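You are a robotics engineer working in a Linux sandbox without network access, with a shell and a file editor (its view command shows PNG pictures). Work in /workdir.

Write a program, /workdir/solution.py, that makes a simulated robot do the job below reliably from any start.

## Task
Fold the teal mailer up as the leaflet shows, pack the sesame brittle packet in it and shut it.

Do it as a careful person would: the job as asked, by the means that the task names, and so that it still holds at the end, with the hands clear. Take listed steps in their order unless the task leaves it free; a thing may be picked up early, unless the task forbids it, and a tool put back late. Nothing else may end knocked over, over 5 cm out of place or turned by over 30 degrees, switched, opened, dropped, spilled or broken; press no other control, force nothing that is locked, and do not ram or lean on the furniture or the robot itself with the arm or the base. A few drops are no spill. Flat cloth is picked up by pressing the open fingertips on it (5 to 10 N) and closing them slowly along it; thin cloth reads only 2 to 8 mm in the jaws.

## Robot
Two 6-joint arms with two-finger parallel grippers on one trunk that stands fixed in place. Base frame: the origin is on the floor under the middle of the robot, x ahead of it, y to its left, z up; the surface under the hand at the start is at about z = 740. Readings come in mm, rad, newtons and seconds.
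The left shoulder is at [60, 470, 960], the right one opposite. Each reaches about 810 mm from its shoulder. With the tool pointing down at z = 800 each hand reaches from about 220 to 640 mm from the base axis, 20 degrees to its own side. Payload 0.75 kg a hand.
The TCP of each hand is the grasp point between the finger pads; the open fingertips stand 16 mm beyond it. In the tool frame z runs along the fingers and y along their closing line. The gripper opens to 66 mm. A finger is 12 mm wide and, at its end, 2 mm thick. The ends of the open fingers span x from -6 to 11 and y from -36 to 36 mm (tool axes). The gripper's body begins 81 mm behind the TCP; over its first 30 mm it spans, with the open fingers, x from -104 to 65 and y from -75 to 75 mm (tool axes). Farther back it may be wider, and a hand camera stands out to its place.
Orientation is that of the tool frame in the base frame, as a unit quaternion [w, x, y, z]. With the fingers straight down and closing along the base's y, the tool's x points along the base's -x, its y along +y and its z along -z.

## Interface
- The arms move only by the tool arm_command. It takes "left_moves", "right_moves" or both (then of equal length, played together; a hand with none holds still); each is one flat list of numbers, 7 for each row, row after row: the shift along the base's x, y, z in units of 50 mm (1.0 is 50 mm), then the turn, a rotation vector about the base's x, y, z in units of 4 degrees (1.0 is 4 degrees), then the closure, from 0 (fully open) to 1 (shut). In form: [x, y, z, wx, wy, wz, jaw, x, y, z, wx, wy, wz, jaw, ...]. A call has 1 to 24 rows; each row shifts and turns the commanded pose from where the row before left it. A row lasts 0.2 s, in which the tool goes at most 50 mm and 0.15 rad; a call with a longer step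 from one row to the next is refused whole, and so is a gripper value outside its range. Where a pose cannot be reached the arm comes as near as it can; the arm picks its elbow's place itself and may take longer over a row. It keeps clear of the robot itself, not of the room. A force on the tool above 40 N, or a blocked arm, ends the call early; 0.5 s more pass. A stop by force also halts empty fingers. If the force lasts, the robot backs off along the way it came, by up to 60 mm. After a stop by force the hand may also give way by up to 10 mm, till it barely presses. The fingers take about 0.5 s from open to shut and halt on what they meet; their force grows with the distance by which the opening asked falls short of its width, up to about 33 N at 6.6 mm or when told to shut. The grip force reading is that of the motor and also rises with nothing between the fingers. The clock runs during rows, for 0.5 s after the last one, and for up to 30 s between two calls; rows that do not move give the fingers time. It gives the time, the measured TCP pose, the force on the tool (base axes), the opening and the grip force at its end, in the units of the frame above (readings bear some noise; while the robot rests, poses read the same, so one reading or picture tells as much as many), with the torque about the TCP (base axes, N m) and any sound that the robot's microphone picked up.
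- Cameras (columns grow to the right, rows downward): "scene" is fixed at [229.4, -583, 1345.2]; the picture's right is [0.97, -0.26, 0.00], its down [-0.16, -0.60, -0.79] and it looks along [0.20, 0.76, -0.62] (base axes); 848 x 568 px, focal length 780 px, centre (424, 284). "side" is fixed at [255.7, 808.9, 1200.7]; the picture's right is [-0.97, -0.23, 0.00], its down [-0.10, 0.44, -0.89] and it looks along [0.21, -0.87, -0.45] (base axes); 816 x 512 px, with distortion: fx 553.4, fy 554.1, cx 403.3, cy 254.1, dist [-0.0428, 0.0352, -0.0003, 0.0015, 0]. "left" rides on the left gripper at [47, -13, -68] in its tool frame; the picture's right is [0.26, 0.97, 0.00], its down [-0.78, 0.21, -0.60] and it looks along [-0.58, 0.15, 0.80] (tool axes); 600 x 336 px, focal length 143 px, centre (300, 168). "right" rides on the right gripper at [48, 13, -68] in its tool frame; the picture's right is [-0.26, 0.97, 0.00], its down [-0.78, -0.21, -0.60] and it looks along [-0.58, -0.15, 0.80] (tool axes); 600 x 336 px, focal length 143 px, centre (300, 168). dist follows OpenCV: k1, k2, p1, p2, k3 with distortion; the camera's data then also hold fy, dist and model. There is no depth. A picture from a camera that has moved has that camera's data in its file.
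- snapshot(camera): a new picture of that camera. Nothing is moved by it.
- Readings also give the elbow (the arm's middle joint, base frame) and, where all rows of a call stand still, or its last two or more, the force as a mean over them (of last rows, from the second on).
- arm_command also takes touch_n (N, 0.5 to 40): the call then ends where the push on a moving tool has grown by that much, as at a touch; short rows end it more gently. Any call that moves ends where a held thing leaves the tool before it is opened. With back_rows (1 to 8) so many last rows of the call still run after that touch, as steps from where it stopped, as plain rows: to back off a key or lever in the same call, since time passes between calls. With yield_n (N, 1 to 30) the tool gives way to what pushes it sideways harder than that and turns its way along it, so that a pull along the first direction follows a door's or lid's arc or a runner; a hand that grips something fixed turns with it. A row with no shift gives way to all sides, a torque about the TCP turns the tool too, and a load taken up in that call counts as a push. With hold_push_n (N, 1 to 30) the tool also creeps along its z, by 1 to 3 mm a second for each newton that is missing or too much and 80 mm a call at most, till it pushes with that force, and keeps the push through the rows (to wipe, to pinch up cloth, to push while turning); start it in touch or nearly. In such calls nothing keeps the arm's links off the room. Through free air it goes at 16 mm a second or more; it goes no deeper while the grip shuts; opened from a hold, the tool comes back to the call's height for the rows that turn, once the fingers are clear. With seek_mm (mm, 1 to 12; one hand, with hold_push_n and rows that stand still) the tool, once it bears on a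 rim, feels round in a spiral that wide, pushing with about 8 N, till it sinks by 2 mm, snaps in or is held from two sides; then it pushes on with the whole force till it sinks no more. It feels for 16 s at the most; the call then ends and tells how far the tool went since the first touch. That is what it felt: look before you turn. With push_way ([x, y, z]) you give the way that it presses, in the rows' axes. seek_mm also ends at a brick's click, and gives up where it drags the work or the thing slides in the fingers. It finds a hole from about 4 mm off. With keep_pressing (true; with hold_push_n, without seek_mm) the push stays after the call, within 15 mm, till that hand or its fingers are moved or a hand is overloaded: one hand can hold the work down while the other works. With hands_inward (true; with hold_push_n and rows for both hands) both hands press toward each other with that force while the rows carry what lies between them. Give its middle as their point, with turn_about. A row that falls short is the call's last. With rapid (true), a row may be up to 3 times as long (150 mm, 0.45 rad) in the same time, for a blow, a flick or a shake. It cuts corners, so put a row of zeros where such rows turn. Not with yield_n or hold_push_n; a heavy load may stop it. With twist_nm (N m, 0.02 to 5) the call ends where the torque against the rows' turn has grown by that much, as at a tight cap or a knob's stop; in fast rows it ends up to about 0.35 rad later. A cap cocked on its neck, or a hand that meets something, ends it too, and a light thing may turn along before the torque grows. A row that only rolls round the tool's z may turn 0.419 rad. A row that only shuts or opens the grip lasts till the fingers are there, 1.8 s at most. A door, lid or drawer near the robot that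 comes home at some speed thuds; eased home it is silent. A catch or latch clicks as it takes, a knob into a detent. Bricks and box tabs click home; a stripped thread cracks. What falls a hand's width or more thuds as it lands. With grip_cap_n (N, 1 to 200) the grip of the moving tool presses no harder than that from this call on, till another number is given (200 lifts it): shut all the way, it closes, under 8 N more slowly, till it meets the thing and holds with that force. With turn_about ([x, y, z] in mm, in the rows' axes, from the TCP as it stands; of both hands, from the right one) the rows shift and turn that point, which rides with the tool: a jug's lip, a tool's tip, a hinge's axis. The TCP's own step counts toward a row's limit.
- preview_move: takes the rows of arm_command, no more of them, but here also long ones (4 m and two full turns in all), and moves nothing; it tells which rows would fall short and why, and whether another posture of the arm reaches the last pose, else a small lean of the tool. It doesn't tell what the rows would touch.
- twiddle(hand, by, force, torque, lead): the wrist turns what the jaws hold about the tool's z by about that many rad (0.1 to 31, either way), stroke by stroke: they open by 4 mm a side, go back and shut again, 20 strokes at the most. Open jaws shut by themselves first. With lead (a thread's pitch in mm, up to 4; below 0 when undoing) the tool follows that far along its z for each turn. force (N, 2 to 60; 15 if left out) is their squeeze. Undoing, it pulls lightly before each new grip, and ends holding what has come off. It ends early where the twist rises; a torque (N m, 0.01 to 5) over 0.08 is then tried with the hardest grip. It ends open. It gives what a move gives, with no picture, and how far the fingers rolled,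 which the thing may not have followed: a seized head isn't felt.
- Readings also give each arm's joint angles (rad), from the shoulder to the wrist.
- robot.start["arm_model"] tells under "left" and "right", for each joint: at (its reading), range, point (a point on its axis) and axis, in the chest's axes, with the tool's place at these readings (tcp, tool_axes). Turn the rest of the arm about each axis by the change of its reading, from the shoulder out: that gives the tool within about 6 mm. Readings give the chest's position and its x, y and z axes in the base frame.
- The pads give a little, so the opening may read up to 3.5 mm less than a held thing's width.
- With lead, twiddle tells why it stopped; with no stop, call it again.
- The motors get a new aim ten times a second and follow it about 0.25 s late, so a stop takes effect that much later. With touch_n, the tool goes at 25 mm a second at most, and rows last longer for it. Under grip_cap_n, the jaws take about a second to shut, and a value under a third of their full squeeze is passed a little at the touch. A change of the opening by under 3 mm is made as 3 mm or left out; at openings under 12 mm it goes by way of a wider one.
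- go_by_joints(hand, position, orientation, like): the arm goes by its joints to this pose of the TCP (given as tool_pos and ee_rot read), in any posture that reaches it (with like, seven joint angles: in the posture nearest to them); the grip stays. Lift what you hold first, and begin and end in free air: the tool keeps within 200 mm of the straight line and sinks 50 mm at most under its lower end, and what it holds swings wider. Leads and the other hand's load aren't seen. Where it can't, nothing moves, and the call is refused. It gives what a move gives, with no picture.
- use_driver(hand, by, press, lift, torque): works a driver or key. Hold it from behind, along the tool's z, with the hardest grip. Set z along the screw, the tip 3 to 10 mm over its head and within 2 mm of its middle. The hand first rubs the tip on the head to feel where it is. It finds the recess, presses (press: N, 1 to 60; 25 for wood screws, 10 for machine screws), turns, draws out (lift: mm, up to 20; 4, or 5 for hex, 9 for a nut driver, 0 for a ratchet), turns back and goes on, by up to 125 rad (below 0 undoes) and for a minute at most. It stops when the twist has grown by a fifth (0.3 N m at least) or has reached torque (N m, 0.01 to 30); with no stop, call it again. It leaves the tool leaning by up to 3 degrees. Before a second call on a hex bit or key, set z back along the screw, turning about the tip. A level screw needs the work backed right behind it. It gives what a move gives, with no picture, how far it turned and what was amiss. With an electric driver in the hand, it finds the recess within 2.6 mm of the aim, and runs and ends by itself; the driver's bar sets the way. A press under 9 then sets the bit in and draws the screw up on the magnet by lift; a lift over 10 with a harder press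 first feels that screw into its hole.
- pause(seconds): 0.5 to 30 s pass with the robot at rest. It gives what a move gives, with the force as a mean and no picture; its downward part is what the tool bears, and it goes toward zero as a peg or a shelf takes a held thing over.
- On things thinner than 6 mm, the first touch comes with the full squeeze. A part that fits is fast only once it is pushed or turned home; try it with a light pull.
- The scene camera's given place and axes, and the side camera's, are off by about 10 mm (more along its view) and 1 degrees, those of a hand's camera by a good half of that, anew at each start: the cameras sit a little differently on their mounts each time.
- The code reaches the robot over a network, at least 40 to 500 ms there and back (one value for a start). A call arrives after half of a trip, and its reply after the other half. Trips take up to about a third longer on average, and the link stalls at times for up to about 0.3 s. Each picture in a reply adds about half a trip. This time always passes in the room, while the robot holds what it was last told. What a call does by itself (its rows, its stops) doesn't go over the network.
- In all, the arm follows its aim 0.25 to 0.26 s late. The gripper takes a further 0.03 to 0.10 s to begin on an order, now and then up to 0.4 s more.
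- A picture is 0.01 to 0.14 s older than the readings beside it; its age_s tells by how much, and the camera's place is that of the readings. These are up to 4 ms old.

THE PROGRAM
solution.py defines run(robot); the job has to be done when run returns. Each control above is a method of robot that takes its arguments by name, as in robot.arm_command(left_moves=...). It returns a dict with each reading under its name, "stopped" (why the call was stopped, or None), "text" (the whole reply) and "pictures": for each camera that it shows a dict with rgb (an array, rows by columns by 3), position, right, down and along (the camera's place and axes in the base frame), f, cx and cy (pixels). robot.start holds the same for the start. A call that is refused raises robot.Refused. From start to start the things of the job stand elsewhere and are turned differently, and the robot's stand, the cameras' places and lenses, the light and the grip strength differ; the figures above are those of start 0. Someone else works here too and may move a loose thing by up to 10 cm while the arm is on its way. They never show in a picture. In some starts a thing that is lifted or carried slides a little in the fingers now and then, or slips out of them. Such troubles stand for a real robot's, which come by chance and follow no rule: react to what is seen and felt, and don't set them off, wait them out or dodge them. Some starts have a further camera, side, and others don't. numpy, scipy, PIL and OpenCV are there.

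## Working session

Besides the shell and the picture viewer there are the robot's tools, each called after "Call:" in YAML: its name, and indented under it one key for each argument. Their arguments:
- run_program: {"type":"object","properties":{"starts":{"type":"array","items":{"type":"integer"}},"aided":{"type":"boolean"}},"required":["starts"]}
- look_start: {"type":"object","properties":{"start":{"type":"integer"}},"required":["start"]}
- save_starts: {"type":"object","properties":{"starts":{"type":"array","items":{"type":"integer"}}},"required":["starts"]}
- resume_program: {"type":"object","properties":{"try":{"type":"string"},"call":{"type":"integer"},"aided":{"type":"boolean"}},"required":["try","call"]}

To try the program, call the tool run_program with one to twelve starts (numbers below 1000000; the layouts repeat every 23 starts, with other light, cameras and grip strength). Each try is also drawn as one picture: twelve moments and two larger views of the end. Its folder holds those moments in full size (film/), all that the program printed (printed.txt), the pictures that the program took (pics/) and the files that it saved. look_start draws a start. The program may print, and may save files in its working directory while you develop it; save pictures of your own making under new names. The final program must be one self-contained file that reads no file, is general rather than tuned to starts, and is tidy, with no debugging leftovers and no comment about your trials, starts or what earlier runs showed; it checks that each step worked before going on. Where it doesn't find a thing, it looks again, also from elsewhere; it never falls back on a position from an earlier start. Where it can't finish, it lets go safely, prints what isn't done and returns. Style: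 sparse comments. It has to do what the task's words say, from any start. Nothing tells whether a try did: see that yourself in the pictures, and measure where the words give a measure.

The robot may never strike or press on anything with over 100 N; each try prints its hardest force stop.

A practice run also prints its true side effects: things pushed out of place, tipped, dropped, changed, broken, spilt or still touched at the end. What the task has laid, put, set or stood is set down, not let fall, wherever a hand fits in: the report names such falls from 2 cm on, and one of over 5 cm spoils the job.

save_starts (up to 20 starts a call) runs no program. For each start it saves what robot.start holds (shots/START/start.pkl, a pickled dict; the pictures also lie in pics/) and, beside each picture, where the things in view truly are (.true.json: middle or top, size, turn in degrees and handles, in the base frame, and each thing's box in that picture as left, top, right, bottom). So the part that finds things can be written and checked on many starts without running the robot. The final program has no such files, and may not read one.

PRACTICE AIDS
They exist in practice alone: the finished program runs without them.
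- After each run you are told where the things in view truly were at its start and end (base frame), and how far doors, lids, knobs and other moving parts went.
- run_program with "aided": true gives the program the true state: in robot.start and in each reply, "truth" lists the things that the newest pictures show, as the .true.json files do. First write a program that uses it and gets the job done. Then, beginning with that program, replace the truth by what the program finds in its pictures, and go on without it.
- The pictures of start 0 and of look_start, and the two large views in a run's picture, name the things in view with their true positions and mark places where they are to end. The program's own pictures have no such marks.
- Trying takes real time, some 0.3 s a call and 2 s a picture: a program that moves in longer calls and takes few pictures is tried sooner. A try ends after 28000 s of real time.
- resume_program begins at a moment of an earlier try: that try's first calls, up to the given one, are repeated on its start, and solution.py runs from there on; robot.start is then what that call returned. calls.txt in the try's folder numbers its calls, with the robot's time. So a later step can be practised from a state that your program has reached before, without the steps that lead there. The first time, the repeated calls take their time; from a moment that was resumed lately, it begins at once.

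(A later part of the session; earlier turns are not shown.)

```bash
cd /workdir && ls && wc -l *.py && cat core.py
```

```text
__pycache__
core.py
dev.py
dp.py
dry.py
hull.py
kin.py
lg
ortho.py
pics
runs
scan.py
shots
solution.py
start0
steps.py
tmp
tools.py
vis.py
xlib.py
  263 core.py
   64 dev.py
   68 dp.py
   68 dry.py
   24 hull.py
   28 kin.py
   17 ortho.py
   37 scan.py
   17 solution.py
  317 steps.py
   18 tools.py
  121 vis.py
  155 xlib.py
 1197 total
import numpy as np
from scipy.spatial.transform import Rotation

TABLE = 740.0
HANDS = ("left", "right")
DOWN = np.array([0.0, 0.0, -1.0])
TIP = np.array([5.5, 0.0, 16.0])
JAW = np.array([0.0, 33.0, 0.0])


class Trouble(Exception):
    """A step did not go as meant; the caller may look again and repeat it."""


def unit(v):
    v = np.asarray(v, float)
    return v / np.linalg.norm(v)


def turn(rotvec):
    return Rotation.from_rotvec(rotvec).as_matrix()


def rotvec(R):
    return Rotation.from_matrix(R).as_rotvec()


def about_z(degrees):
    return turn([0, 0, np.radians(degrees)])


def cos_sin(degrees):
    return np.cos(np.radians(degrees)), np.sin(np.radians(degrees))


def wrap(degrees):
    return (degrees + 180) % 360 - 180


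def tool_axes(lean_x, lean_y, camera):
    """Fingers down, the hand leaning by these degrees, its camera side toward that azimuth."""
    z = -unit([np.tan(np.radians(lean_x)), np.tan(np.radians(lean_y)), 1])
    x = np.array([*cos_sin(camera), 0])
    x = unit(x - z * (x @ z))
    return np.stack([x, np.cross(z, x), z], 1)


class Arm:
    """Kinematics of one arm, in the six joints that move."""

    MOVING = [0, 1, 3, 4, 5, 6]

    def __init__(self, start, name):
        model, chest = start["arm_model"][name], np.array([0, 0, 960.0])
        self.q0 = np.array(model["at"])[self.MOVING]
        self.range = np.array(model["range"])[self.MOVING]
        self.range[1, 1] -= 0.12
        self.points = np.array(model["point"])[self.MOVING] + chest
        self.axes = np.array([unit(model["axis"][j]) for j in self.MOVING])
        self.cross = [np.cross(np.eye(3), a) for a in self.axes]
        self.p0 = np.array(model["tcp"]) + chest
        self.R0 = Rotation.from_matrix(np.array(model["tool_axes"]).T).as_matrix()

    def chain(self, q):
        R, t, axes, points = np.eye(3), np.zeros(3), [], []
        for axis, point, K, d in zip(self.axes, self.points, self.cross, q - self.q0):
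            axes.append(R @ axis)
            points.append(R @ point + t)
            r = np.eye(3) + np.sin(d) * K + (1 - np.cos(d)) * K @ K
            t, R = t + R @ (point - r @ point), R @ r
        return R @ self.p0 + t, R @ self.R0, np.array(axes), np.array(points)

    def pose(self, q):
        return self.chain(q)[:2]

    def solve(self, p, R, q):
        for _ in range(60):
            p1, R1, axes, points = self.chain(q)
            miss = np.r_[p - p1, 200 * rotvec(R @ R1.T)]
            if np.abs(miss).max() < 0.02:
                break
            J = np.vstack([np.cross(axes, p1 - points).T, 200 * axes.T])
            step = np.linalg.solve(J.T @ J + 4 * np.eye(6), J.T @ miss)
            q = np.clip(q + step * min(1, 0.3 / np.abs(step).max()), *self.range.T)
        return q, np.linalg.norm(miss)

    def posture(self, p, R):
        """Joints for a pose with the wrist unflipped, or None."""
        heading = np.arctan2(*(p - self.points[0])[1::-1]) - np.arctan2(*(self.p0 - self.points[0])[1::-1])
        for roll in (0, 2, -2):
            seed = np.array([self.q0[0] + heading * self.axes[0, 2], 0.6, 1.2, 0, 1.3, roll])
            q, miss = self.solve(p, R, seed)
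            if miss < 1 and abs(q[3]) < 2 and q[4] > 0.15:
                return q
        return None


class Hand:
    """Turns wanted joint angles into rows that make up for the soft joints' sag and friction."""

    STIFFNESS = np.array([220, 235, 260, 75, 100, 30.0])

    def __init__(self, start, name):
        self.name, self.arm = name, Arm(start, name)
        self.read(start)
        self.q = self.measured.copy()
        self.sent = (self.p, self.R)
        self.sense, self.bias, self.push = np.zeros(6), np.zeros(6), np.zeros(3)
        self.tip, self.jaw = TIP, 0.0

    def read(self, reply):
        w, x, y, z = reply[self.name + "_ee_rot"]
        self.p = np.array(reply[self.name + "_tool_pos"], float)
        self.R = Rotation.from_quat([x, y, z, w]).as_matrix()
        self.force = np.array(reply[self.name + "_wrist_force"], float)
        self.torque = np.array(reply[self.name + "_torque"], float)
        self.opening = reply[self.name + "_opening"]
        self.measured = self.arm.solve(self.p, self.R, np.array(reply[self.name + "_joint angles"])[Arm.MOVING])[0]

    def at(self):
        return self.p + self.R @ self.tip

    def aim(self):
        p, R = self.arm.pose(self.q)
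        return p + R @ self.tip, R

    def command(self, q):
        p, R, axes, points = self.arm.chain(q)
        reach = np.hypot(*(points[4] - points[1])[:2])
        sag = np.array([0, -0.055 * reach, -5.5, 2, 0, 1.5])
        friction = np.array([2.8, 9 + 0.024 * reach, 7.3, 3.5, 4.7, 3.5])
        load = np.cross(axes, p + R @ self.tip - points) @ self.push / self.STIFFNESS
        return self.arm.pose(q + self.bias + (sag + friction * self.sense + load) / 1000)

    def row(self, q, jaw, push):
        self.q, self.jaw, self.push = q, jaw, push
        (p0, R0), (p, R) = self.sent, self.command(q)
        self.sent = (p, R)
        return np.r_[(p - p0) / 50, rotvec(R @ R0.T) / np.radians(4), jaw]

    def levers(self, q):
        p, R, axes, points = self.arm.chain(q)
        return np.cross(axes, p + R @ self.tip - points)

    def give(self, force):
        """How far the fingertip yields to a force."""
        J = self.levers(self.q)
        return J.T @ (J @ force / self.STIFFNESS) / 1000

    def strained(self):
        """Where the motors aim the hand, reckoned from the load that they report."""
        p, R, axes, points = self.arm.chain(self.measured)
        load = np.cross(axes, p - points) @ self.force / 1000 + axes @ self.torque
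        return self.arm.pose(self.measured - load / self.STIFFNESS)[0]

    def line(self, way, step):
        """Joint path through waypoints (tip, axes, jaw, push); what is None or left out stays."""
        now, q, path = [*self.aim(), self.jaw, self.push], self.q, []
        for point in way:
            new = [old if v is None else np.asarray(v, float) for v, old in zip([*point, *[None] * 4], now)]
            shift, spin = new[0] - now[0], rotvec(new[1] @ now[1].T)
            n = int(max((np.linalg.norm(shift) + 20 * np.linalg.norm(spin)) / step, np.linalg.norm(spin) / 0.1)) + 1
            for k in np.arange(1, n + 1) / n:
                R = turn(spin * k) @ now[1]
                q, miss = self.arm.solve(now[0] + shift * k - R @ self.tip, R, q)
                if miss > 1:
                    raise Trouble(f"the {self.name} arm cannot reach {np.round(new[0])}")
                path.append((q, float(now[2] + (new[2] - now[2]) * k), now[3] + (new[3] - now[3]) * k))
            now = new
        return path

    def swing(self, tip, R, jaw):
        """Joint path straight to a pose, for travel through free air."""
        goal = self.arm.posture(tip - R @ self.tip, R)
        if goal is None:
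            raise Trouble(f"the {self.name} arm cannot reach {np.round(tip)}")
        n = int(np.max(np.abs(goal - self.q) / [0.07, 0.07, 0.08, 0.12, 0.12, 0.13])) + 2
        return [(self.q + (goal - self.q) * k / n, jaw, np.zeros(3)) for k in range(1, n + 1)]


class Rig:
    """Both hands and the calls that move them."""

    def __init__(self, robot):
        self.robot = robot
        self.left, self.right = self.hands = [Hand(robot.start, name) for name in HANDS]

    def take(self, reply):
        for hand in self.hands:
            hand.read(reply)
        return reply

    def play(self, paths, learn=False, **options):
        n = max(len(path) for path in paths.values())
        rows, settled = {}, {}
        for hand, path in paths.items():
            path = [(hand.q, hand.jaw, hand.push)] + path + [path[-1]] * (n - len(path))
            steps = np.diff([q for q, _, _ in path], axis=0)
            rows[hand], run = [], np.zeros(6)
            for point, step in zip(path, [steps[0], *steps]):
                sense = np.where(np.abs(step) > 3e-4, np.sign(step), hand.sense)
                run = np.where(sense == hand.sense, run, 0) + np.abs(step)
                hand.sense = sense
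                rows[hand].append(hand.row(*point))
            settled[hand] = run > 0.008
        size = np.max([np.maximum(np.linalg.norm(r[:, :3], axis=1), np.linalg.norm(r[:, 3:6], axis=1) / 2.14)
                       for r in map(np.array, rows.values())], axis=0)
        cuts = (size * 1.01).astype(int) + 1
        for hand in rows:
            rows[hand] = np.array(rows[hand])
            rows[hand][:, :6] /= cuts[:, None]
            rows[hand] = np.repeat(rows[hand], cuts, axis=0)
        for first in range(0, cuts.sum(), 24):
            moves = {hand.name + "_moves": r[first:first + 24].ravel().tolist() for hand, r in rows.items()}
            reply = self.take(self.robot.arm_command(**moves, **options))
            if reply["stopped"] or "out of reach" in reply["text"]:
                for hand in rows:
                    hand.q, hand.sent, hand.push = hand.measured.copy(), (hand.p, hand.R), np.zeros(3)
                    hand.jaw = float(rows[hand][first, 6])
                raise Trouble(reply["stopped"] or "an arm fell short")
        if learn:
            for hand in paths:
                hand.bias = np.clip(hand.bias + 0.8 * np.where(settled[hand], hand.q - hand.measured, 0), -0.02, 0.02)
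        return reply

    def move(self, hand, *way, step=20, **options):
        return self.play({hand: hand.line(way, step)}, **options)

    def bear(self, hand, point, force):
        """Push with a force on something that the fingertip rests against at a point."""
        q = hand.line([(point,)], 1000)[-1][0]
        hand.q, hand.sense = q, np.sign(hand.levers(q) @ force)
        self.play({hand: [(q, hand.jaw, (hand.push + force) / 2), (q, hand.jaw, force)]})

    def press(self, hand, force):
        """Bear down till the fingertip rests on something, and keep that push."""
        spot, free = hand.aim()[0], -hand.give(DOWN * force)[2]
        for _ in range(8):
            before = hand.at()
            self.bear(hand, (*spot[:2], before[2]), DOWN * force)
            sunk = before[2] - hand.at()[2]
            if sunk < 0.6 * free:
                spot = hand.at()
            if sunk < 0.6 + 0.1 * free:
                return
        raise Trouble(f"the {hand.name} hand found nothing to press on")

    def skim(self, hand, *way, rows=0):
        """Move along a way while the robot keeps the fingertip lightly on the table."""
        before = hand.sent[0] - hand.strained()
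        self.move(hand, *way, *[()] * rows, step=3, hold_push_n=3, push_way=DOWN.tolist())
        crept = (hand.strained() + before - hand.sent[0]) * [0, 0, 1]
        hand.sent = (hand.sent[0] + crept, hand.sent[1])
        hand.q = hand.line([((*hand.aim()[0][:2], hand.at()[2]),)], 1000)[-1][0]
        hand.push = hand.push * [1, 1, 0] + DOWN * 3

    def start_at(self, hand, tip, R):
        hand.q = hand.arm.posture(tip - R @ hand.tip, R)
        hand.sense = np.sign(hand.q - hand.measured)
        p, R = hand.sent = hand.command(hand.q)
        x, y, z, w = Rotation.from_matrix(R).as_quat().tolist()
        self.take(self.robot.go_by_joints(hand=hand.name, position=p.tolist(), orientation=[w, x, y, z],
                                          like=np.insert(hand.q, 2, 0).tolist()))
```

```bash
cd /workdir && cat steps.py && cat solution.py && cat dev.py && cat lg
```

```text
from core import *


class Hinge:
    """A crease, seen from the place on it where a finger works: points by angle and radius."""

    def __init__(self, point, out, up=(0, 0, 1), camera=0, aside=(0, 0)):
        self.point, self.out, self.up, self.aside = (np.array(v, float) for v in (point, out, up, aside))
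        self.camera = camera

    def along(self, angle):
        c, s = cos_sin(angle)
        return c * self.out + s * self.up

    def at(self, angle, radius):
        return self.point + radius * self.along(angle)

    def lean(self, lean):
        """A number leans the hand outward from the hinge; a tuple gives its axes in full."""
        return (*self.out[:2] * lean + self.aside, self.camera) if np.isscalar(lean) else lean

    def force(self, angle, inward, around):
        return -inward * self.along(angle) + around * self.along(angle + 90)


class Job(Rig):
    HOME = {"left": (330, 270, 990), "right": (330, -230, 990)}

    def __init__(self, robot):
        super().__init__(robot)
        self.pose, self.angle = None, {}

    def way(self, vector):
        return about_z(self.pose[2]) @ np.asarray(vector, float)

    def place(self, point):
        return np.array([*self.pose[:2], TABLE]) + self.way(point)

    def local(self, hand):
        return about_z(-self.pose[2]) @ (hand.at() - self.place((0, 0, 0)))

    def axes(self, lean_u, lean_v, camera):
        return self.way(tool_axes(lean_u, lean_v, camera))

    def go(self, hand, *way, **options):
        """Move through waypoints (tip, axes, jaw, push) given in the mailer's frame."""
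        def world(point=None, axes=None, jaw=None, push=None):
            return (None if point is None else self.place(point), None if axes is None else self.axes(*axes),
                    jaw, None if push is None else self.way(push))
        return self.move(hand, *[world(*w) for w in way], **options)

    def enter(self, hand, point, axes, jaw, tip, height=130, via=(0, 0), clear=14):
        """Travel to a place high over a point and come down to just above it."""
        hand.tip, point = tip, np.array(point, float)
        high = np.array([point[0] + via[0], point[1] + via[1], height])
        low = np.array([high[0], high[1], point[2] + clear + 25])
        self.play({hand: hand.swing(self.place(high), self.axes(*axes), jaw)})
        self.go(hand, (low,), (point + [0, 0, clear],), step=25, learn=True)
        self.check(hand)

    def leave(self, hand, height=130, via=(0, 0)):
        here = self.local(hand)
        self.go(hand, (here + [0, 0, 4], None, None, (0, 0, 0)), (here + [*via, 25],),
                ((here[0] + via[0], here[1] + via[1], height),), step=30, learn=True)

    def home(self, *hands):
        for hand in hands:
            hand.tip = TIP
        self.play({h: h.swing(np.array(self.HOME[h.name]), tool_axes(0, 0, 180), 0) for h in hands}, learn=True)

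    def hold(self, hand, point, axes, force=15, **entry):
        self.enter(hand, (*point, 3), axes, 1, TIP, **entry)
        self.go(hand, ((*point, 6),), step=6)
        self.press(hand, force)
        self.note("hold", hand)

    def arc(self, hand, hinge, *stations, step=15, **options):
        """Carry the fingertip round a hinge through stations (angle, radius, lean, force inward, force around)."""
        rows = [np.r_[a, r, hinge.lean(lean), inward, around] for a, r, lean, inward, around in stations]
        rows = rows[:1] + [a + (b - a) * k for a, b in zip(rows, rows[1:])
                           for k in np.linspace(0, 1, int(abs(b[0] - a[0]) / 10) + 2)[1:]]
        return self.go(hand, *[(hinge.at(a, r), lean, None, hinge.force(a, inward, around))
                               for a, r, *lean, inward, around in rows], step=step, **options)

    def find_edge(self, hand, hinge, length, lean, inward, opening=66):
        """Land the open hand's outer finger outside a panel and slide it against the edge; gives its radius."""
        side = np.sign(tool_axes(0, 0, hinge.camera)[:, 1] @ hinge.out)
        outside = hinge.at(0, length + 11)
        self.enter(hand, outside, hinge.lean(lean), 1 - opening / 66, TIP + side * JAW * opening / 66)
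        self.go(hand, (outside + [0, 0, 5],), step=6)
        self.skim(hand, rows=10)
        hinge.point[2] = self.local(hand)[2]
        self.note("landed", hand)
        self.skim(hand, (self.place(hinge.at(0, length - 5)), None, None, self.way(hinge.force(0, 3, -3))), rows=3)
        self.note("edge", hand)
        r = (self.local(hand) - hinge.point) @ hinge.out
        hinge.point[:2] = (self.local(hand) - r * hinge.out)[:2]
        self.bear(hand, hand.at(), self.way(hinge.force(0, inward, -2.5)))
        return r

    def peel(self, hand, hinge, length, angle, inward=11, around=2):
        """Raise a flat panel's edge by friction till its crease gives."""
        r = self.find_edge(hand, hinge, length, 20, inward)
        self.arc(hand, hinge, (4, r, 20, inward, 0.6), (14, r, 20, inward, around), (angle, r, 20, inward, around), step=12)
        self.note("peel", hand)
        self.arc(hand, hinge, (angle * 0.7, r, 20, inward / 2, 0), (angle * 0.45, r, 20, 0, 0),
                 (angle * 0.25, r + 4, 20, 0, 0), (angle * 0.25, r + 18, 20, 0, 0), step=12)
        self.note("peeled", hand)
        return r

    def slip_under(self, hand, hinge, edge, lean, overlap=7):
        self.go(hand, (hinge.at(0, edge + 14) + [0, 0, 8], hinge.lean(lean)), (hinge.at(0, edge + 10) + [0, 0, 2.5],),
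                step=8)
        self.go(hand, (hinge.at(0, edge - overlap) + [0, 0, 2.5],), step=5)
        self.note("under", hand)

    def crease_front(self):
        """Lift the blank by its lid, with the front wall held down, so that lid and front wall stay a little raised."""
        left, right = self.hands
        self.hold(right, (0, -66), (22, -28, 200), 13)
        lid = Hinge((-5, 107, 0), (0, 1, 0), camera=180, aside=(-10, 0))
        r = self.peel(left, lid, 153.3, 38) + 161
        front = Hinge(lid.point - [0, 161, 0], (0, 1, 0), camera=180, aside=(-10, 0))
        self.slip_under(left, front, r, 28)
        self.arc(left, front, (5, r - 14, 28, 0, 1.2), (40, r - 24, 28, 0, 1.2), (75, r - 36, 28, 0, 1.2), step=20)
        self.note("swept", left)
        self.arc(left, front, (70, r - 30, 28, 0, 0), (45, r - 18, 28, 0, 0), step=20)
        self.leave(right, height=110, via=(0, -20))
        self.arc(left, front, (40, r - 18, 28, 0, 0), (5, r - 16, 28, 0, 0), (4, r + 22, 28, 0, 0), step=20)
        self.leave(left, height=100)
        self.go(right, ((60, -140, 120),))

    def raise_front(self):
        left, right = self.hands
        self.hold(left, (-10, -12), (-30, 35, -130), 15, height=80)
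        hinge = Hinge((35, -54, 0), (0, -1, 0), camera=180, aside=(22, 0))
        r = self.find_edge(right, hinge, 46, 24, 4, opening=33)
        self.arc(right, hinge, (10, r, 24, 5, 3), (30, min(r + 3, 45), 24, 5, 7), (55, 41, 24, 1, 8), (90, 42, 24, 0, 8),
                 (115, 44, 24, 2, 8), (133, 42, 24, 3, 9))
        self.robot.pause(seconds=10)
        self.note("front over", right)
        self.arc(right, hinge, (128, 42, 24, 0, 0), (75, 45, 24, 0, 0), (65, 80, 24, 0, 0))
        self.leave(left, height=80, via=(-15, 25))
        self.go(right, ((120, -90, 110),))

    def hold_flap(self):
        self.hold(self.right, (133, -30), (31, -36, -140), 13, height=80, via=(15, -15))

    def raise_back(self):
        left, right = self.hands
        self.hold_flap()
        hinge, r = Hinge((-15, 54, 0), (0, 1, 0), camera=180, aside=(-10, 0)), 203
        self.enter(left, hinge.at(0, r + 14), hinge.lean(32), 0, TIP + JAW * np.sign(tool_axes(0, 0, 180)[1, 1]))
        self.slip_under(left, hinge, r, 32)
        self.arc(left, hinge, (10, r - 10, 32, 0, 1.8), (60, r - 14, 32, 0, 1.8), (140, r - 16, 32, 0, 1.8), step=20)
        self.note("back 140", left)
        self.arc(left, hinge, (130, r - 16, 32, 0, 0), (66, r - 14, 32, 0, 0), (58, r + 22, 32, 0, 0), (48, r + 22, 32, 0, 0), step=20)
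        self.note("back free", left)

    def overfold_back(self):
        left, right = self.hands
        hinge, left.tip = Hinge((-15, 54, 0), (0, 1, 0), camera=180, aside=(-10, 0)), TIP
        self.go(left, (hinge.at(46, 215), hinge.lean(44), 1), (hinge.at(50, 178),))
        self.arc(left, hinge, (60, 178, 44, 0, 0), (90, 175, 44, 0, 1.5), (120, 150, 44, 0, 2))
        self.note("back 120", left)
        self.arc(left, hinge, (126, 130, 44, 1, 2.5), (134, 90, 44, 2, 4), (138, 62, 44, 3, 7), (141, 43, 44, 4, 10), step=8)
        self.note("back 141", left)
        self.arc(left, hinge, (145, 43, 44, 5, 15), (149, 43, 44, 7, 16), step=8)
        self.note("back 149", left)
        self.leave(right, height=110, via=(25, -20))
        self.note("alone", left)
        lid = Hinge((35, 8, 28 - 22), (0, -1, 0), camera=180, aside=(15, 0))
        self.enter(right, lid.at(19, 178), lid.lean(8), 1, TIP, height=140)
        self.arc(right, lid, (19, 178, 8, 0, 0), (24, 156, 8, 2, 2), (50, 152, 8, 1, 2.3), (88, 150, 8, 0, 2.3))
        self.note("lid back", right)
        self.robot.pause(seconds=5)
        self.arc(right, lid, (80, 150, 8, 0, 0), (45, 160, 8, 0, 0), (45, 195, 8, 0, 0))
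        self.go(right, ((150, -90, 120),))
        self.note("lid free", left)
        self.hold_flap()
        self.arc(left, hinge, (140, 45, 44, 0, 0), (120, 75, 44, 0, 0), (100, 130, 44, 0, 0), (80, 180, 44, 0, 0), (55, 195, 44, 0, 0), (55, 250, 44, 0, 0), step=10)
        self.note("back rest", left)
        self.leave(right, height=110, via=(25, -20))

    def wall(self, name, height):
        """Where the front or back wall stands at a height, along the box's width."""
        return (54 + height / np.tan(np.radians(self.angle[name]))) * (1 if name == "back" else -1)

    def side_of(self, hand):
        return 1 if hand is self.right else -1

    def clamp(self, hand, force=10):
        """Pinch the front wall and press the box down by it."""
        s = self.side_of(hand)
        point = np.array([35 * s, self.wall("front", 37), 37])
        self.enter(hand, point, (28 * s, 0, -90 - 90 * s), 0.4, TIP, height=120, clear=30, via=(0, -4))
        self.go(hand, (point,), (None, None, 1), (), (), step=8)
        self.bear(hand, hand.at(), DOWN * force)
        self.note("clamped", hand)

    def unclamp(self, hand):
        here = self.local(hand)
        self.go(hand, (None, None, None, (0, 0, 0)), (None, None, 0.5), (), (here + [0, 0, 40],),
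                (here + [30 * self.side_of(hand), -20, 90],), learn=True)

    def fold_ear(self, hand, name):
        s, back = self.side_of(hand), name == "back"
        hinge = Hinge((82.4 * s, self.wall(name, 30), 24), (s, 0, 0), (0, -1 if back else 1, 0))
        if back:
            way = [(-30, 44, 36, 0), (15, 44, 28, -8), (45, 42, 20, -10), (70, 42, 10, -18), (120, 40, 10, -20), (142, 38, 10, -28)]
        else:
            way = [(-35, 42, 18, -5), (45, 40, 18, -5), (120, 38, 18, -5), (138, 38, 15, -2)]
        way = [(a, r, (s * u, v, -90 - 82 * s), 0, 2.5 * (a > 0)) for a, r, u, v in way]
        self.enter(hand, hinge.at(*way[0][:2]), way[0][2], 1, TIP, height=110, via=(25 * s, 0))
        self.arc(hand, hinge, *way, step=12)
        self.robot.pause(seconds=4)
        self.note("ear over", hand)
        lean = way[-2][2]
        self.go(hand, *[(hinge.at(a, r) + [0, 0, z], lean, None, (0, 0, 0))
                        for a, r, z in ((128, 40, 0), (105, 44, 3), (88, 50, 14), (85, 54, 40))], step=12)
        self.go(hand, ((130 * s, -20, 110),))
        self.note("ear free", hand)

    def raise_side(self, hand):
        s = self.side_of(hand)
        foot = Hinge((85.9 * s, -16, 0), (s, 0, 0), camera=90 - 10 * s, aside=(0, -3))
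        top = Hinge((82.5 * s, -12, 54), (s, 0, 0), camera=90, aside=(0, -15))
        r = self.find_edge(hand, foot, 116, 14, 11, opening=40)
        self.arc(hand, foot, (3, r, 14, 11, 0.6), (9, r - 1, 14, 11, 1.5), step=6)
        self.note("side 9", hand)
        self.arc(hand, foot, (13, r - 8, 14, 9, 1.8), (17, r - 20, 14, 6, 2), step=6)
        self.note("side 17", hand)
        self.arc(hand, foot, (25, r - 31, 14, 4, 2.3), step=6)
        self.note("side 25", hand)
        self.arc(hand, foot, (45, r - 31, 14, 1, 2.5))
        self.note("side 45", hand)
        self.arc(hand, foot, (85, r - 24, 15, 0, 2.5))
        self.note("side 85", hand)
        self.arc(hand, top, (100, 40, 15, 0, 4), (150, 40, 15, 0, 5.5))
        self.note("top 150", hand)
        self.arc(hand, top, (135, 40, 15, 0, 0), (90, 42, 15, 0, 0), (30, 48, 15, 0, 0), (10, 70, 15, 0, 0))
        self.note("side free", hand)
        self.go(hand, (top.at(10, 70) + [0, 0, 60],))

    def lock_side(self, hand):
        s = self.side_of(hand)
        top = Hinge((82.5 * s, -10, 54), (s, 0, 0), camera=90, aside=(0, -15))
        hand.tip, way = TIP, []
        for angle, radius, around in ((15, 75, 0), (50, 45, 2), (90, 40, 3), (120, 40, 4), (150, 40, 5), (180, 40, 5), (200, 40, 5),
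                                      (220, 40, 4), (240, 38, 2), (255, 36, 0)):
            tip = top.at(angle, radius)
            opening = 50 if angle < 190 else 91 - s * tip[0]
            way.append((tip + [s * opening / 2, 0, 0], top.lean(np.interp(angle, (120, 240), (15, 3))), 1 - opening / 66, top.force(angle, 0, around)))
        self.go(hand, (way[0][0] + [0, 0, 55], *way[0][1:]), way[0])
        self.go(hand, *way[1:3], step=12)
        self.note("roll 90", hand)
        self.go(hand, *way[3:6], step=12)
        self.note("roll 180", hand)
        self.go(hand, *way[6:8], step=5)
        self.note("roll 220", hand)
        self.go(hand, *way[8:], step=4)
        self.note("roll 255", hand)
        self.go(hand, ((82.5 * s, -10, 18), None, 1), (), (), ())
        self.note(f"pinched {hand.opening}", hand)
        self.go(hand, (None, None, 0.6), (), ((90 * s, -20, 100),))
        self.note("side done", hand)

    def shift_packet(self, hand, start, goal, lean=12):
        """Carry the packet between two poses (x, y, yaw); the hand leans toward the end that the yaw points to."""
        def grip(pose, height):
            return np.array([*pose[:2], TABLE + height]), about_z(pose[2]) @ tool_axes(lean, 0, 0)
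        hand.tip = TIP
        self.play({hand: hand.swing(*grip(start, 110), 0)})
        self.move(hand, grip(start, 45), learn=True)
        self.move(hand, grip(start, 9), step=8)
        self.move(hand, (None, None, 1), *[()] * 6, grip_cap_n=14)
        self.note(f"packet {hand.opening}", hand)
        self.move(hand, grip(start, 110), grip(goal, 110), grip(goal, 40), grip(goal, 14))
        self.press(hand, 4)
        self.note("packet down", hand)
        self.move(hand, (None, None, 0.1, (0, 0, 0)), (), (), grip(goal, 120), grip_cap_n=200)

    def carry(self, goal):
        """Take the box by its front wall and slide it to a pose."""
        hand, axes = self.right, (20, 0, 180)
        point = np.array([15, self.wall("front", 35), 35])
        self.enter(hand, point, axes, 0.4, TIP, height=120, clear=30)
        self.go(hand, (point,), (None, None, 1), (), (), step=8)
        start, way = self.pose, []
        change = np.array([*(goal[:2] - start[:2]), wrap(goal[2] - start[2])])
        for k in np.linspace(0, 1, 5):
            self.pose = start + k * change
            way.append((self.place(point + [0, 0, 2]), self.axes(*axes)))
        self.move(hand, *way, step=12)
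        self.note("carried", hand)
        self.unclamp(hand)

    def drag(self, spots, goal):
        """Slide the flat blank to a pose under two fingertips."""
        for hand, (point, axes) in spots.items():
            self.enter(hand, (*point, 3), axes, 1, TIP, height=70)
            self.go(hand, ((*point, 7),), step=6)
        for hand in spots:
            self.press(hand, 7)
        change = np.array([*(goal[:2] - self.pose[:2]), wrap(goal[2] - self.pose[2])])
        n = int(np.linalg.norm(change[:2]) / 9 + abs(change[2]) / 4) + 3
        poses = self.pose + change * np.linspace(0, 1, n)[:, None]
        ways = {}
        for hand in spots:
            track = np.array([[*p[:2], TABLE] + about_z(p[2]) @ self.local(hand) for p in poses])
            pulls = [3.5 * unit(d) + DOWN * 7 for d in np.diff(track, axis=0)]
            ways[hand] = [(track[0], None, None, pulls[0])] + [(p, None, None, f) for p, f in zip(track[1:], pulls)]
        self.play({hand: hand.line(way, 50) for hand, way in ways.items()})
        self.pose = poses[-1]
        self.note("dragged", hand)
        self.play({h: h.line([(h.at(), None, None, DOWN * 4), (h.at() - DOWN * 8, None, None, (0, 0, 0)), (h.at() - DOWN * 50,)], 12)
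                   for h in spots})
import sys; sys.path.insert(0,'/workdir')
from dev import *
def run(robot):
    j=Dev(robot); L,R=j.hands
    j.home(L,R); j.record('scene','left','right'); j.sync()
    p=j.truth['sesame brittle packet']
    j.shift_packet(R,(*p['centre'][:2],p['yaw']),(500,-250,-154),lean=5)
    goal=np.array([378,50,-38.])
    for k in range(3):
        d=goal-j.pose
        if np.abs(d/[10,10,4]).max()<1: break
        j.drag({L:((-45,165),(-10,15,200)),R:((70,-50),(-12,-25,200))},j.pose+1.25*d)
        j.record('scene'); j.sync(goal); j.note('drag')
    j.leave(L); j.leave(R); j.go(L,((0,200,130),)); j.ck('a')
    j.crease_front(); j.record('scene'); j.sync(); j.note('creased'); j.ck('b'); assert j.fake or j.angle['front']>15
    j.raise_front(); j.record('scene'); j.sync(front=85); j.note('front'); j.ck('c'); assert j.angle['front']>65
    j.raise_back(); j.ck('d'); j.overfold_back(); j.record('scene'); j.sync(back=88,lid=-25); j.note('back'); j.ck('e')
import sys,os,pickle; sys.path.insert(0,'/workdir')
from steps import *
np.set_printoptions(precision=1,suppress=True,linewidth=200)
AB={'front wall':'F','back wall':'B','lid':'lid','tuck flap':'T'}
for w,k in (('left','-'),('right','+')):
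    AB.update({f'{w} front ear':'fe'+k,f'{w} back ear':'be'+k,f'{w} outer wall':'o'+k,f'{w} wall top':'t'+k,f'{w} inner wall':'i'+k,f'{w} lid wing':'w'+k})
LONG={'F':'front','B':'back','T':'tuck',**{a+k:b+k for k in '-+' for a,b in dict(fe='fear',be='bear',o='outer',t='top',i='inner',w='wing').items()}}
class Spy:
    def __init__(s,r,d): s.r=r; s.d=d; s.start=r.start; s.Refused=r.Refused
    def __getattr__(s,k):
        def f(*a,**kw):
            r=getattr(s.r,k)(*a,**kw); s.d.calls+=1; s.d.upd(r)
            ex=[l for l in r.get('text','').split('\n') if l and not l.startswith(('left_','right_','time','chest','left joints','right joints'))]
            if ex and k!='snapshot': s.d.P('  >',s.d.calls,ex)
            return r
        return f
class Dev(Job):
    def __init__(s,robot,resume=None):
        s.fake=type(robot).__name__=='Fake'; log=open('log.txt','w')
        if resume:
            s.__dict__.update(pickle.load(open(f'/workdir/tmp/ck/{resume}.pkl','rb')))
            if s.fake: robot.restore(s)
        else:
            s.calls=0; s.truth={}; s.upd(robot.start); Job.__init__(s,robot); s.sync()
        s.log=log; s.robot=Spy(robot,s)
        if s.fake: robot.job=s
    def upd(s,r):
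        for t in r.get('truth',[]): s.truth[t['name'].replace('teal mailer ','')]=t
    def P(s,*a): print(*a,file=s.log,flush=True)
    def true_pose(s): m=s.truth['teal mailer']; return np.array([*m['centre'][:2],m['yaw']],float)
    def sync(s,expect=None,**ang):
        if s.fake and s.pose is not None:
            if expect is not None: s.pose=np.array(expect,float)
            s.angle={**getattr(s,'angle',{}),**ang}
        else: s.pose=s.true_pose(); s.angle={LONG.get(k,k):v for k,v in s.angles().items()}
    def angles(s): return {AB[k]:v['now'] for k,v in s.truth.items() if k in AB and 'now' in v}
    def note(s,tag,hand=None):
        t=s.truth['teal mailer'].get('tilt')
        s.P(s.calls,tag,' '.join(f'{k}={v:.0f}' for k,v in sorted(s.angles().items()) if abs(v)>1.4),'@',*s.true_pose().astype(int),*(['tilt',t] if t else []),*([s.local(hand),'F',s.net(hand),'max',*[int(np.linalg.norm(h.force)) for h in s.hands]] if hand else []))
    def press(s,hand,force):
        if s.fake: s.move(hand,(hand.aim()[0]-[0,0,3],))
        else: Job.press(s,hand,force)
    def skim(s,hand,*way,rows=0):
        if s.fake: s.move(hand,*way,(hand.aim()[0]-[0,0,5],) if not way else ())
        else: Job.skim(s,hand,*way,rows=rows)
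    def take(s,reply):
        Job.take(s,reply)
        if not s.fake:
            with open('strain.txt','a') as f:
                for h in s.hands: print(s.calls,int(h.name=='right'),*np.r_[h.sent[0]-h.p,h.strained()-h.p,h.force,h.bias*1000,(h.q-h.measured)*1000].round(2),file=f)
        return reply
    def check(s,hand): s.record(hand.name); s.sync()
    def record(s,*cams):
        for c in cams:
            p=s.snap(c)
            if not s.fake:
                pickle.dump(dict(cam=c,pic={k:v for k,v in dict(p).items()},pose=s.true_pose(),angle={LONG.get(k,k):v for k,v in s.angles().items()},belief=(s.pose,s.angle),packet=s.truth.get('sesame brittle packet'),
                    hands={h.name:dict(p=h.p,R=h.R,q=h.measured,opening=h.opening,tip=h.tip) for h in s.hands},stage=[f.name for f in __import__('traceback').extract_stack() if 'steps' in f.filename]),open(f'rec{s.calls:03d}.pkl','wb'))
    def net(s,h): return (about_z(-s.pose[2])@h.force).round().astype(int)
    def snap(s,c):
        r=s.robot.snapshot(camera=c); return r['pictures'][c]
    def ck(s,name):
        s.P('CK',name,s.calls,os.getcwd())
        if not s.fake: pickle.dump({k:v for k,v in s.__dict__.items() if k not in('robot','log','fake')},open(f'/workdir/tmp/ck/{name}.pkl','wb'))
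#!/bin/bash
R=$(ls -d /workdir/runs/* | tail -1); cut -c1-${1:-230} $R/log.txt
```

Call:
run_program:
  starts: [19]
  aided: true

```text
start 19: the program ran to its end; ended at 251 s after 126 calls; force stops 0; side effects: none; picture: runs/040_start19/film.png
truly, at the start (base frame, mm): teal mailer middle [420.0, -13.0, 741.0], turned 4.0 degrees; sesame brittle packet middle [466.0, -183.0, 753.0], turned -156.0 degrees; teal mailer inside top [420.0, -9.0, 743.0], turned 4.0 degrees; pleated sleeve middle [505.0, -400.0, 782.0], turned 90.0 degrees; carbon cartridge middle [395.0, -365.0, 776.0], turned 90.0 degrees; teal mailer left lid wing middle [315.0, 141.0, 741.0], turned to 0.0 degrees (shut 90.0, open 0.0); teal mailer left back ear middle [309.0, 59.0, 741.0], turned to 0.0 degrees (shut 90.0, open 0.0); teal mailer lid middle [409.0, 146.0, 741.0], turned to -0.0 degrees (shut 90.0, open 0.0); teal mailer back wall middle [414.0, 67.0, 741.0], turned to -0.0 degrees (shut 90.0, open 0.0); teal mailer tuck flap middle [404.0, 221.0, 741.0], turned to -0.0 degrees (shut 90.0, open 0.0); teal mailer left outer wall middle [308.0, -21.0, 741.0], turned to -0.0 degrees (shut 90.0, open 0.0); teal mailer left wall top middle [278.0, -23.0, 741.0], turned to 0.0 degrees (shut 90.0, open 0.0); teal mailer left inner wall middle [249.0, -25.0, 741.0], turned to 0.0 degrees (shut 90.0, open 0.0); teal mailer right lid wing middle [502.0, 154.0, 741.0], turned to 0.0 degrees (shut 90.0, open 0.0); teal mailer right back ear middle [520.0, 73.0, 741.0], turned to 0.0 degrees (shut 90.0, open 0.0); filter lever middle [286.0, -360.0, 749.0], turned -120.0 degrees
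truly, at the end (base frame, mm): teal mailer middle [371.0, 46.0, 742.0], turned -33.0 degrees; sesame brittle packet middle [498.0, -252.0, 753.0], turned -153.0 degrees; teal mailer inside top [373.0, 49.0, 743.0], turned -33.0 degrees; teal mailer right front ear middle [427.0, -62.0, 766.0], turned to -1.5 degrees (shut 90.0, open 0.0); teal mailer tuck flap middle [431.0, 136.0, 909.0], turned to -0.9 degrees (shut 90.0, open 0.0); teal mailer right inner wall middle [514.0, -49.0, 742.0], turned to -0.1 degrees (shut 90.0, open 0.0); teal mailer right wall top middle [490.0, -32.0, 742.0], turned to 1.1 degrees (shut 90.0, open 0.0); teal mailer right outer wall middle [465.0, -16.0, 742.0], turned to -0.0 degrees (shut 90.0, open 0.0); teal mailer right lid wing middle [491.0, 58.0, 843.0], turned to 0.3 degrees (shut 90.0, open 0.0); teal mailer right back ear middle [493.0, 46.0, 767.0], turned to -34.5 degrees (shut 90.0, open 0.0); teal mailer lid middle [413.0, 109.0, 842.0], turned to -26.7 degrees (shut 90.0, open 0.0); teal mailer front wall middle [339.0, -3.0, 767.0], turned to 79.8 degrees (shut 90.0, open 0.0); teal mailer left lid wing middle [335.0, 161.0, 843.0], turned to 0.2 degrees (shut 90.0, open 0.0); teal mailer back wall middle [401.0, 91.0, 768.0], turned to 91.1 degrees (shut 90.0, open 0.0); teal mailer left back ear middle [323.0, 158.0, 767.0], turned to -34.4 degrees (shut 90.0, open 0.0); holder bar middle [385.0, 371.0, 750.0], turned -180.0 degrees
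truly, parts that move: teal mailer left lid wing turns from 90 (shut) to 0 (open) degrees: 0 at the start, 0 to 0.2 on the way, 0.2 at the end; teal mailer left back ear turns from 90 (shut) to 0 (open) degrees: 0 at the start, -63.2 to 0.3 on the way, -34.4 at the end; teal mailer lid turns from 90 (shut) to 0 (open) degrees: -0 at the start, -60.6 to 25 on the way, -26.7 at the end; teal mailer back wall turns from 90 (shut) to 0 (open) degrees: -0 at the start, -0.8 to 157.6 on the way, 91.1 at the end; teal mailer tuck flap turns from 90 (shut) to 0 (open) degrees: -0 at the start, -4.2 to 6.4 on the way, -0.9 at the end; teal mailer left outer wall turns from 90 (shut) to 0 (open) degrees: -0 at the start, -0 to 3 on the way, 0.2 at the end; teal mailer left wall top turns from 90 (shut) to 0 (open) degrees: 0 at the start, 0 to 0 on the way, -0 at the end; teal mailer left inner wall turns from 90 (shut) to 0 (open) degrees: 0 at the start, 0 to 0 on the way, -0 at the end
```

```bash
cd /workdir && ./lg 170; ls runs | tail -2
```

```text
8 packet 47.7  @ 420 -13 4 [  32.7 -175.3    8. ] F [1 1 7] max 5 7
12 packet down  @ 420 -13 4 [  58.5 -244.     8.5] F [-1 -1 10] max 4 9
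27 dragged  @ 395 25 -27 [ 60.6 -56.5   3.5] F [-2 13 -1] max 13 12
29 drag  @ 394 23 -28
43 dragged  @ 383 50 -36 [ 70.3 -54.4   3.8] F [  6 -10  10] max 10 15
45 drag  @ 382 50 -36
CK a 48 /workdir/runs/040_start19
54 hold  @ 382 50 -36 [ -1.9 -71.3   3.3] F [ 1 10 16] max 7 18
59 landed  @ 382 50 -36 [ -7.3 275.2   0.2] F [3 2 7] max 7 17
60 edge  @ 382 49 -36 [ -2.5 256.8   0.5] F [3 2 4] max 5 17
62 peel B=8 T=6 lid=25 @ 379 49 -35 [ -8.3 227.5  94.4] F [ 2  7 -1] max 7 19
63 peeled lid=6 @ 379 49 -35 [ -4.6 275.9  32. ] F [-11  -4   1] max 11 17
65 under lid=6 @ 379 49 -35 [ -4.1 252.6   7.4] F [13  4 -5] max 14 18
67 swept B=14 F=53 T=3 lid=25 o+=3 o-=3 @ 367 31 -35 tilt 53 [  0.   21.9 271.5] F [-14   4  -3] max 14 19
73 creased F=25 lid=7 @ 371 38 -36
CK b 73 /workdir/runs/040_start19
79 hold F=25 lid=7 @ 370 39 -36 [-21.7 -11.2   1.6] F [ 9 -3 11] max 14 7
84 landed F=23 lid=7 @ 369 40 -36 [  30.1 -110.4    3.2] F [ -1 -10   7] max 13 12
85 edge F=22 lid=7 @ 369 40 -36 [ 31.2 -96.5   3.4] F [  0 -13   7] max 13 14
88 front over F=138 fe+=-6 fe-=-6 lid=7 @ 369 41 -36 [ 28.7 -29.   29.5] F [  0 -15   9] max 12 17
92 front F=82 lid=7 @ 368 42 -36
CK c 92 /workdir/runs/040_start19
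97 hold F=82 lid=7 @ 368 42 -36 [131.8 -30.8   3. ] F [ 0  5 16] max 5 16
102 under F=82 lid=7 @ 368 42 -36 [-12.9 253.1   9. ] F [12  6 -5] max 13 17
104 back 140 B=121 F=82 T=3 lid=23 @ 368 41 -36 [-11.  -89.7 126.7] F [-10   5   2] max 11 17
105 back free B=58 F=82 T=2 lid=11 @ 368 41 -36 [-12.4 207.6 173.7] F [0 0 3] max 3 16
CK d 105 /workdir/runs/040_start19
107 back 120 B=108 F=82 lid=16 @ 368 41 -36 [-12.5 -20.6 135.6] F [2 1 4] max 5 16
108 back 141 B=139 F=81 be+=-5 be-=-4 lid=11 @ 368 41 -36 [-16.   11.4  34.5] F [-7 -5 15] max 17 16
109 back 149 B=143 F=81 be+=-10 be-=-10 lid=11 @ 368 41 -36 [-14.6   9.3  31.3] F [-7 -2 23] max 24 16
110 alone B=146 F=81 be+=-21 be-=-21 lid=11 @ 368 41 -36 [-14.6   8.   29.2] F [-3 -4 20] max 20 5
114 lid back B=152 F=81 T=-4 be+=-41 be-=-41 lid=-59 @ 372 46 -34 [ 32.2   3.2 159.6] F [ -1 -22  -1] max 16 22
117 lid free B=156 F=81 be+=-57 be-=-57 lid=-32 @ 372 46 -34 [-15.2  17.3  18.1] F [ 2  0 12] max 11 13
122 hold B=158 F=80 be+=-63 be-=-63 fe+=-2 lid=-32 @ 372 47 -34 [130.6 -31.2   2.9] F [ 2  3 16] max 10 16
124 back rest B=91 F=80 be+=-34 be-=-34 fe+=-2 lid=-26 @ 371 46 -33 [-11.1 201.8 211.1] F [ 1  0 -5] max 4 18
126 back B=91 F=80 be+=-34 be-=-34 fe+=-2 lid=-27 @ 371 46 -33
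CK e 126 /workdir/runs/040_start19
039_start19
040_start19
```

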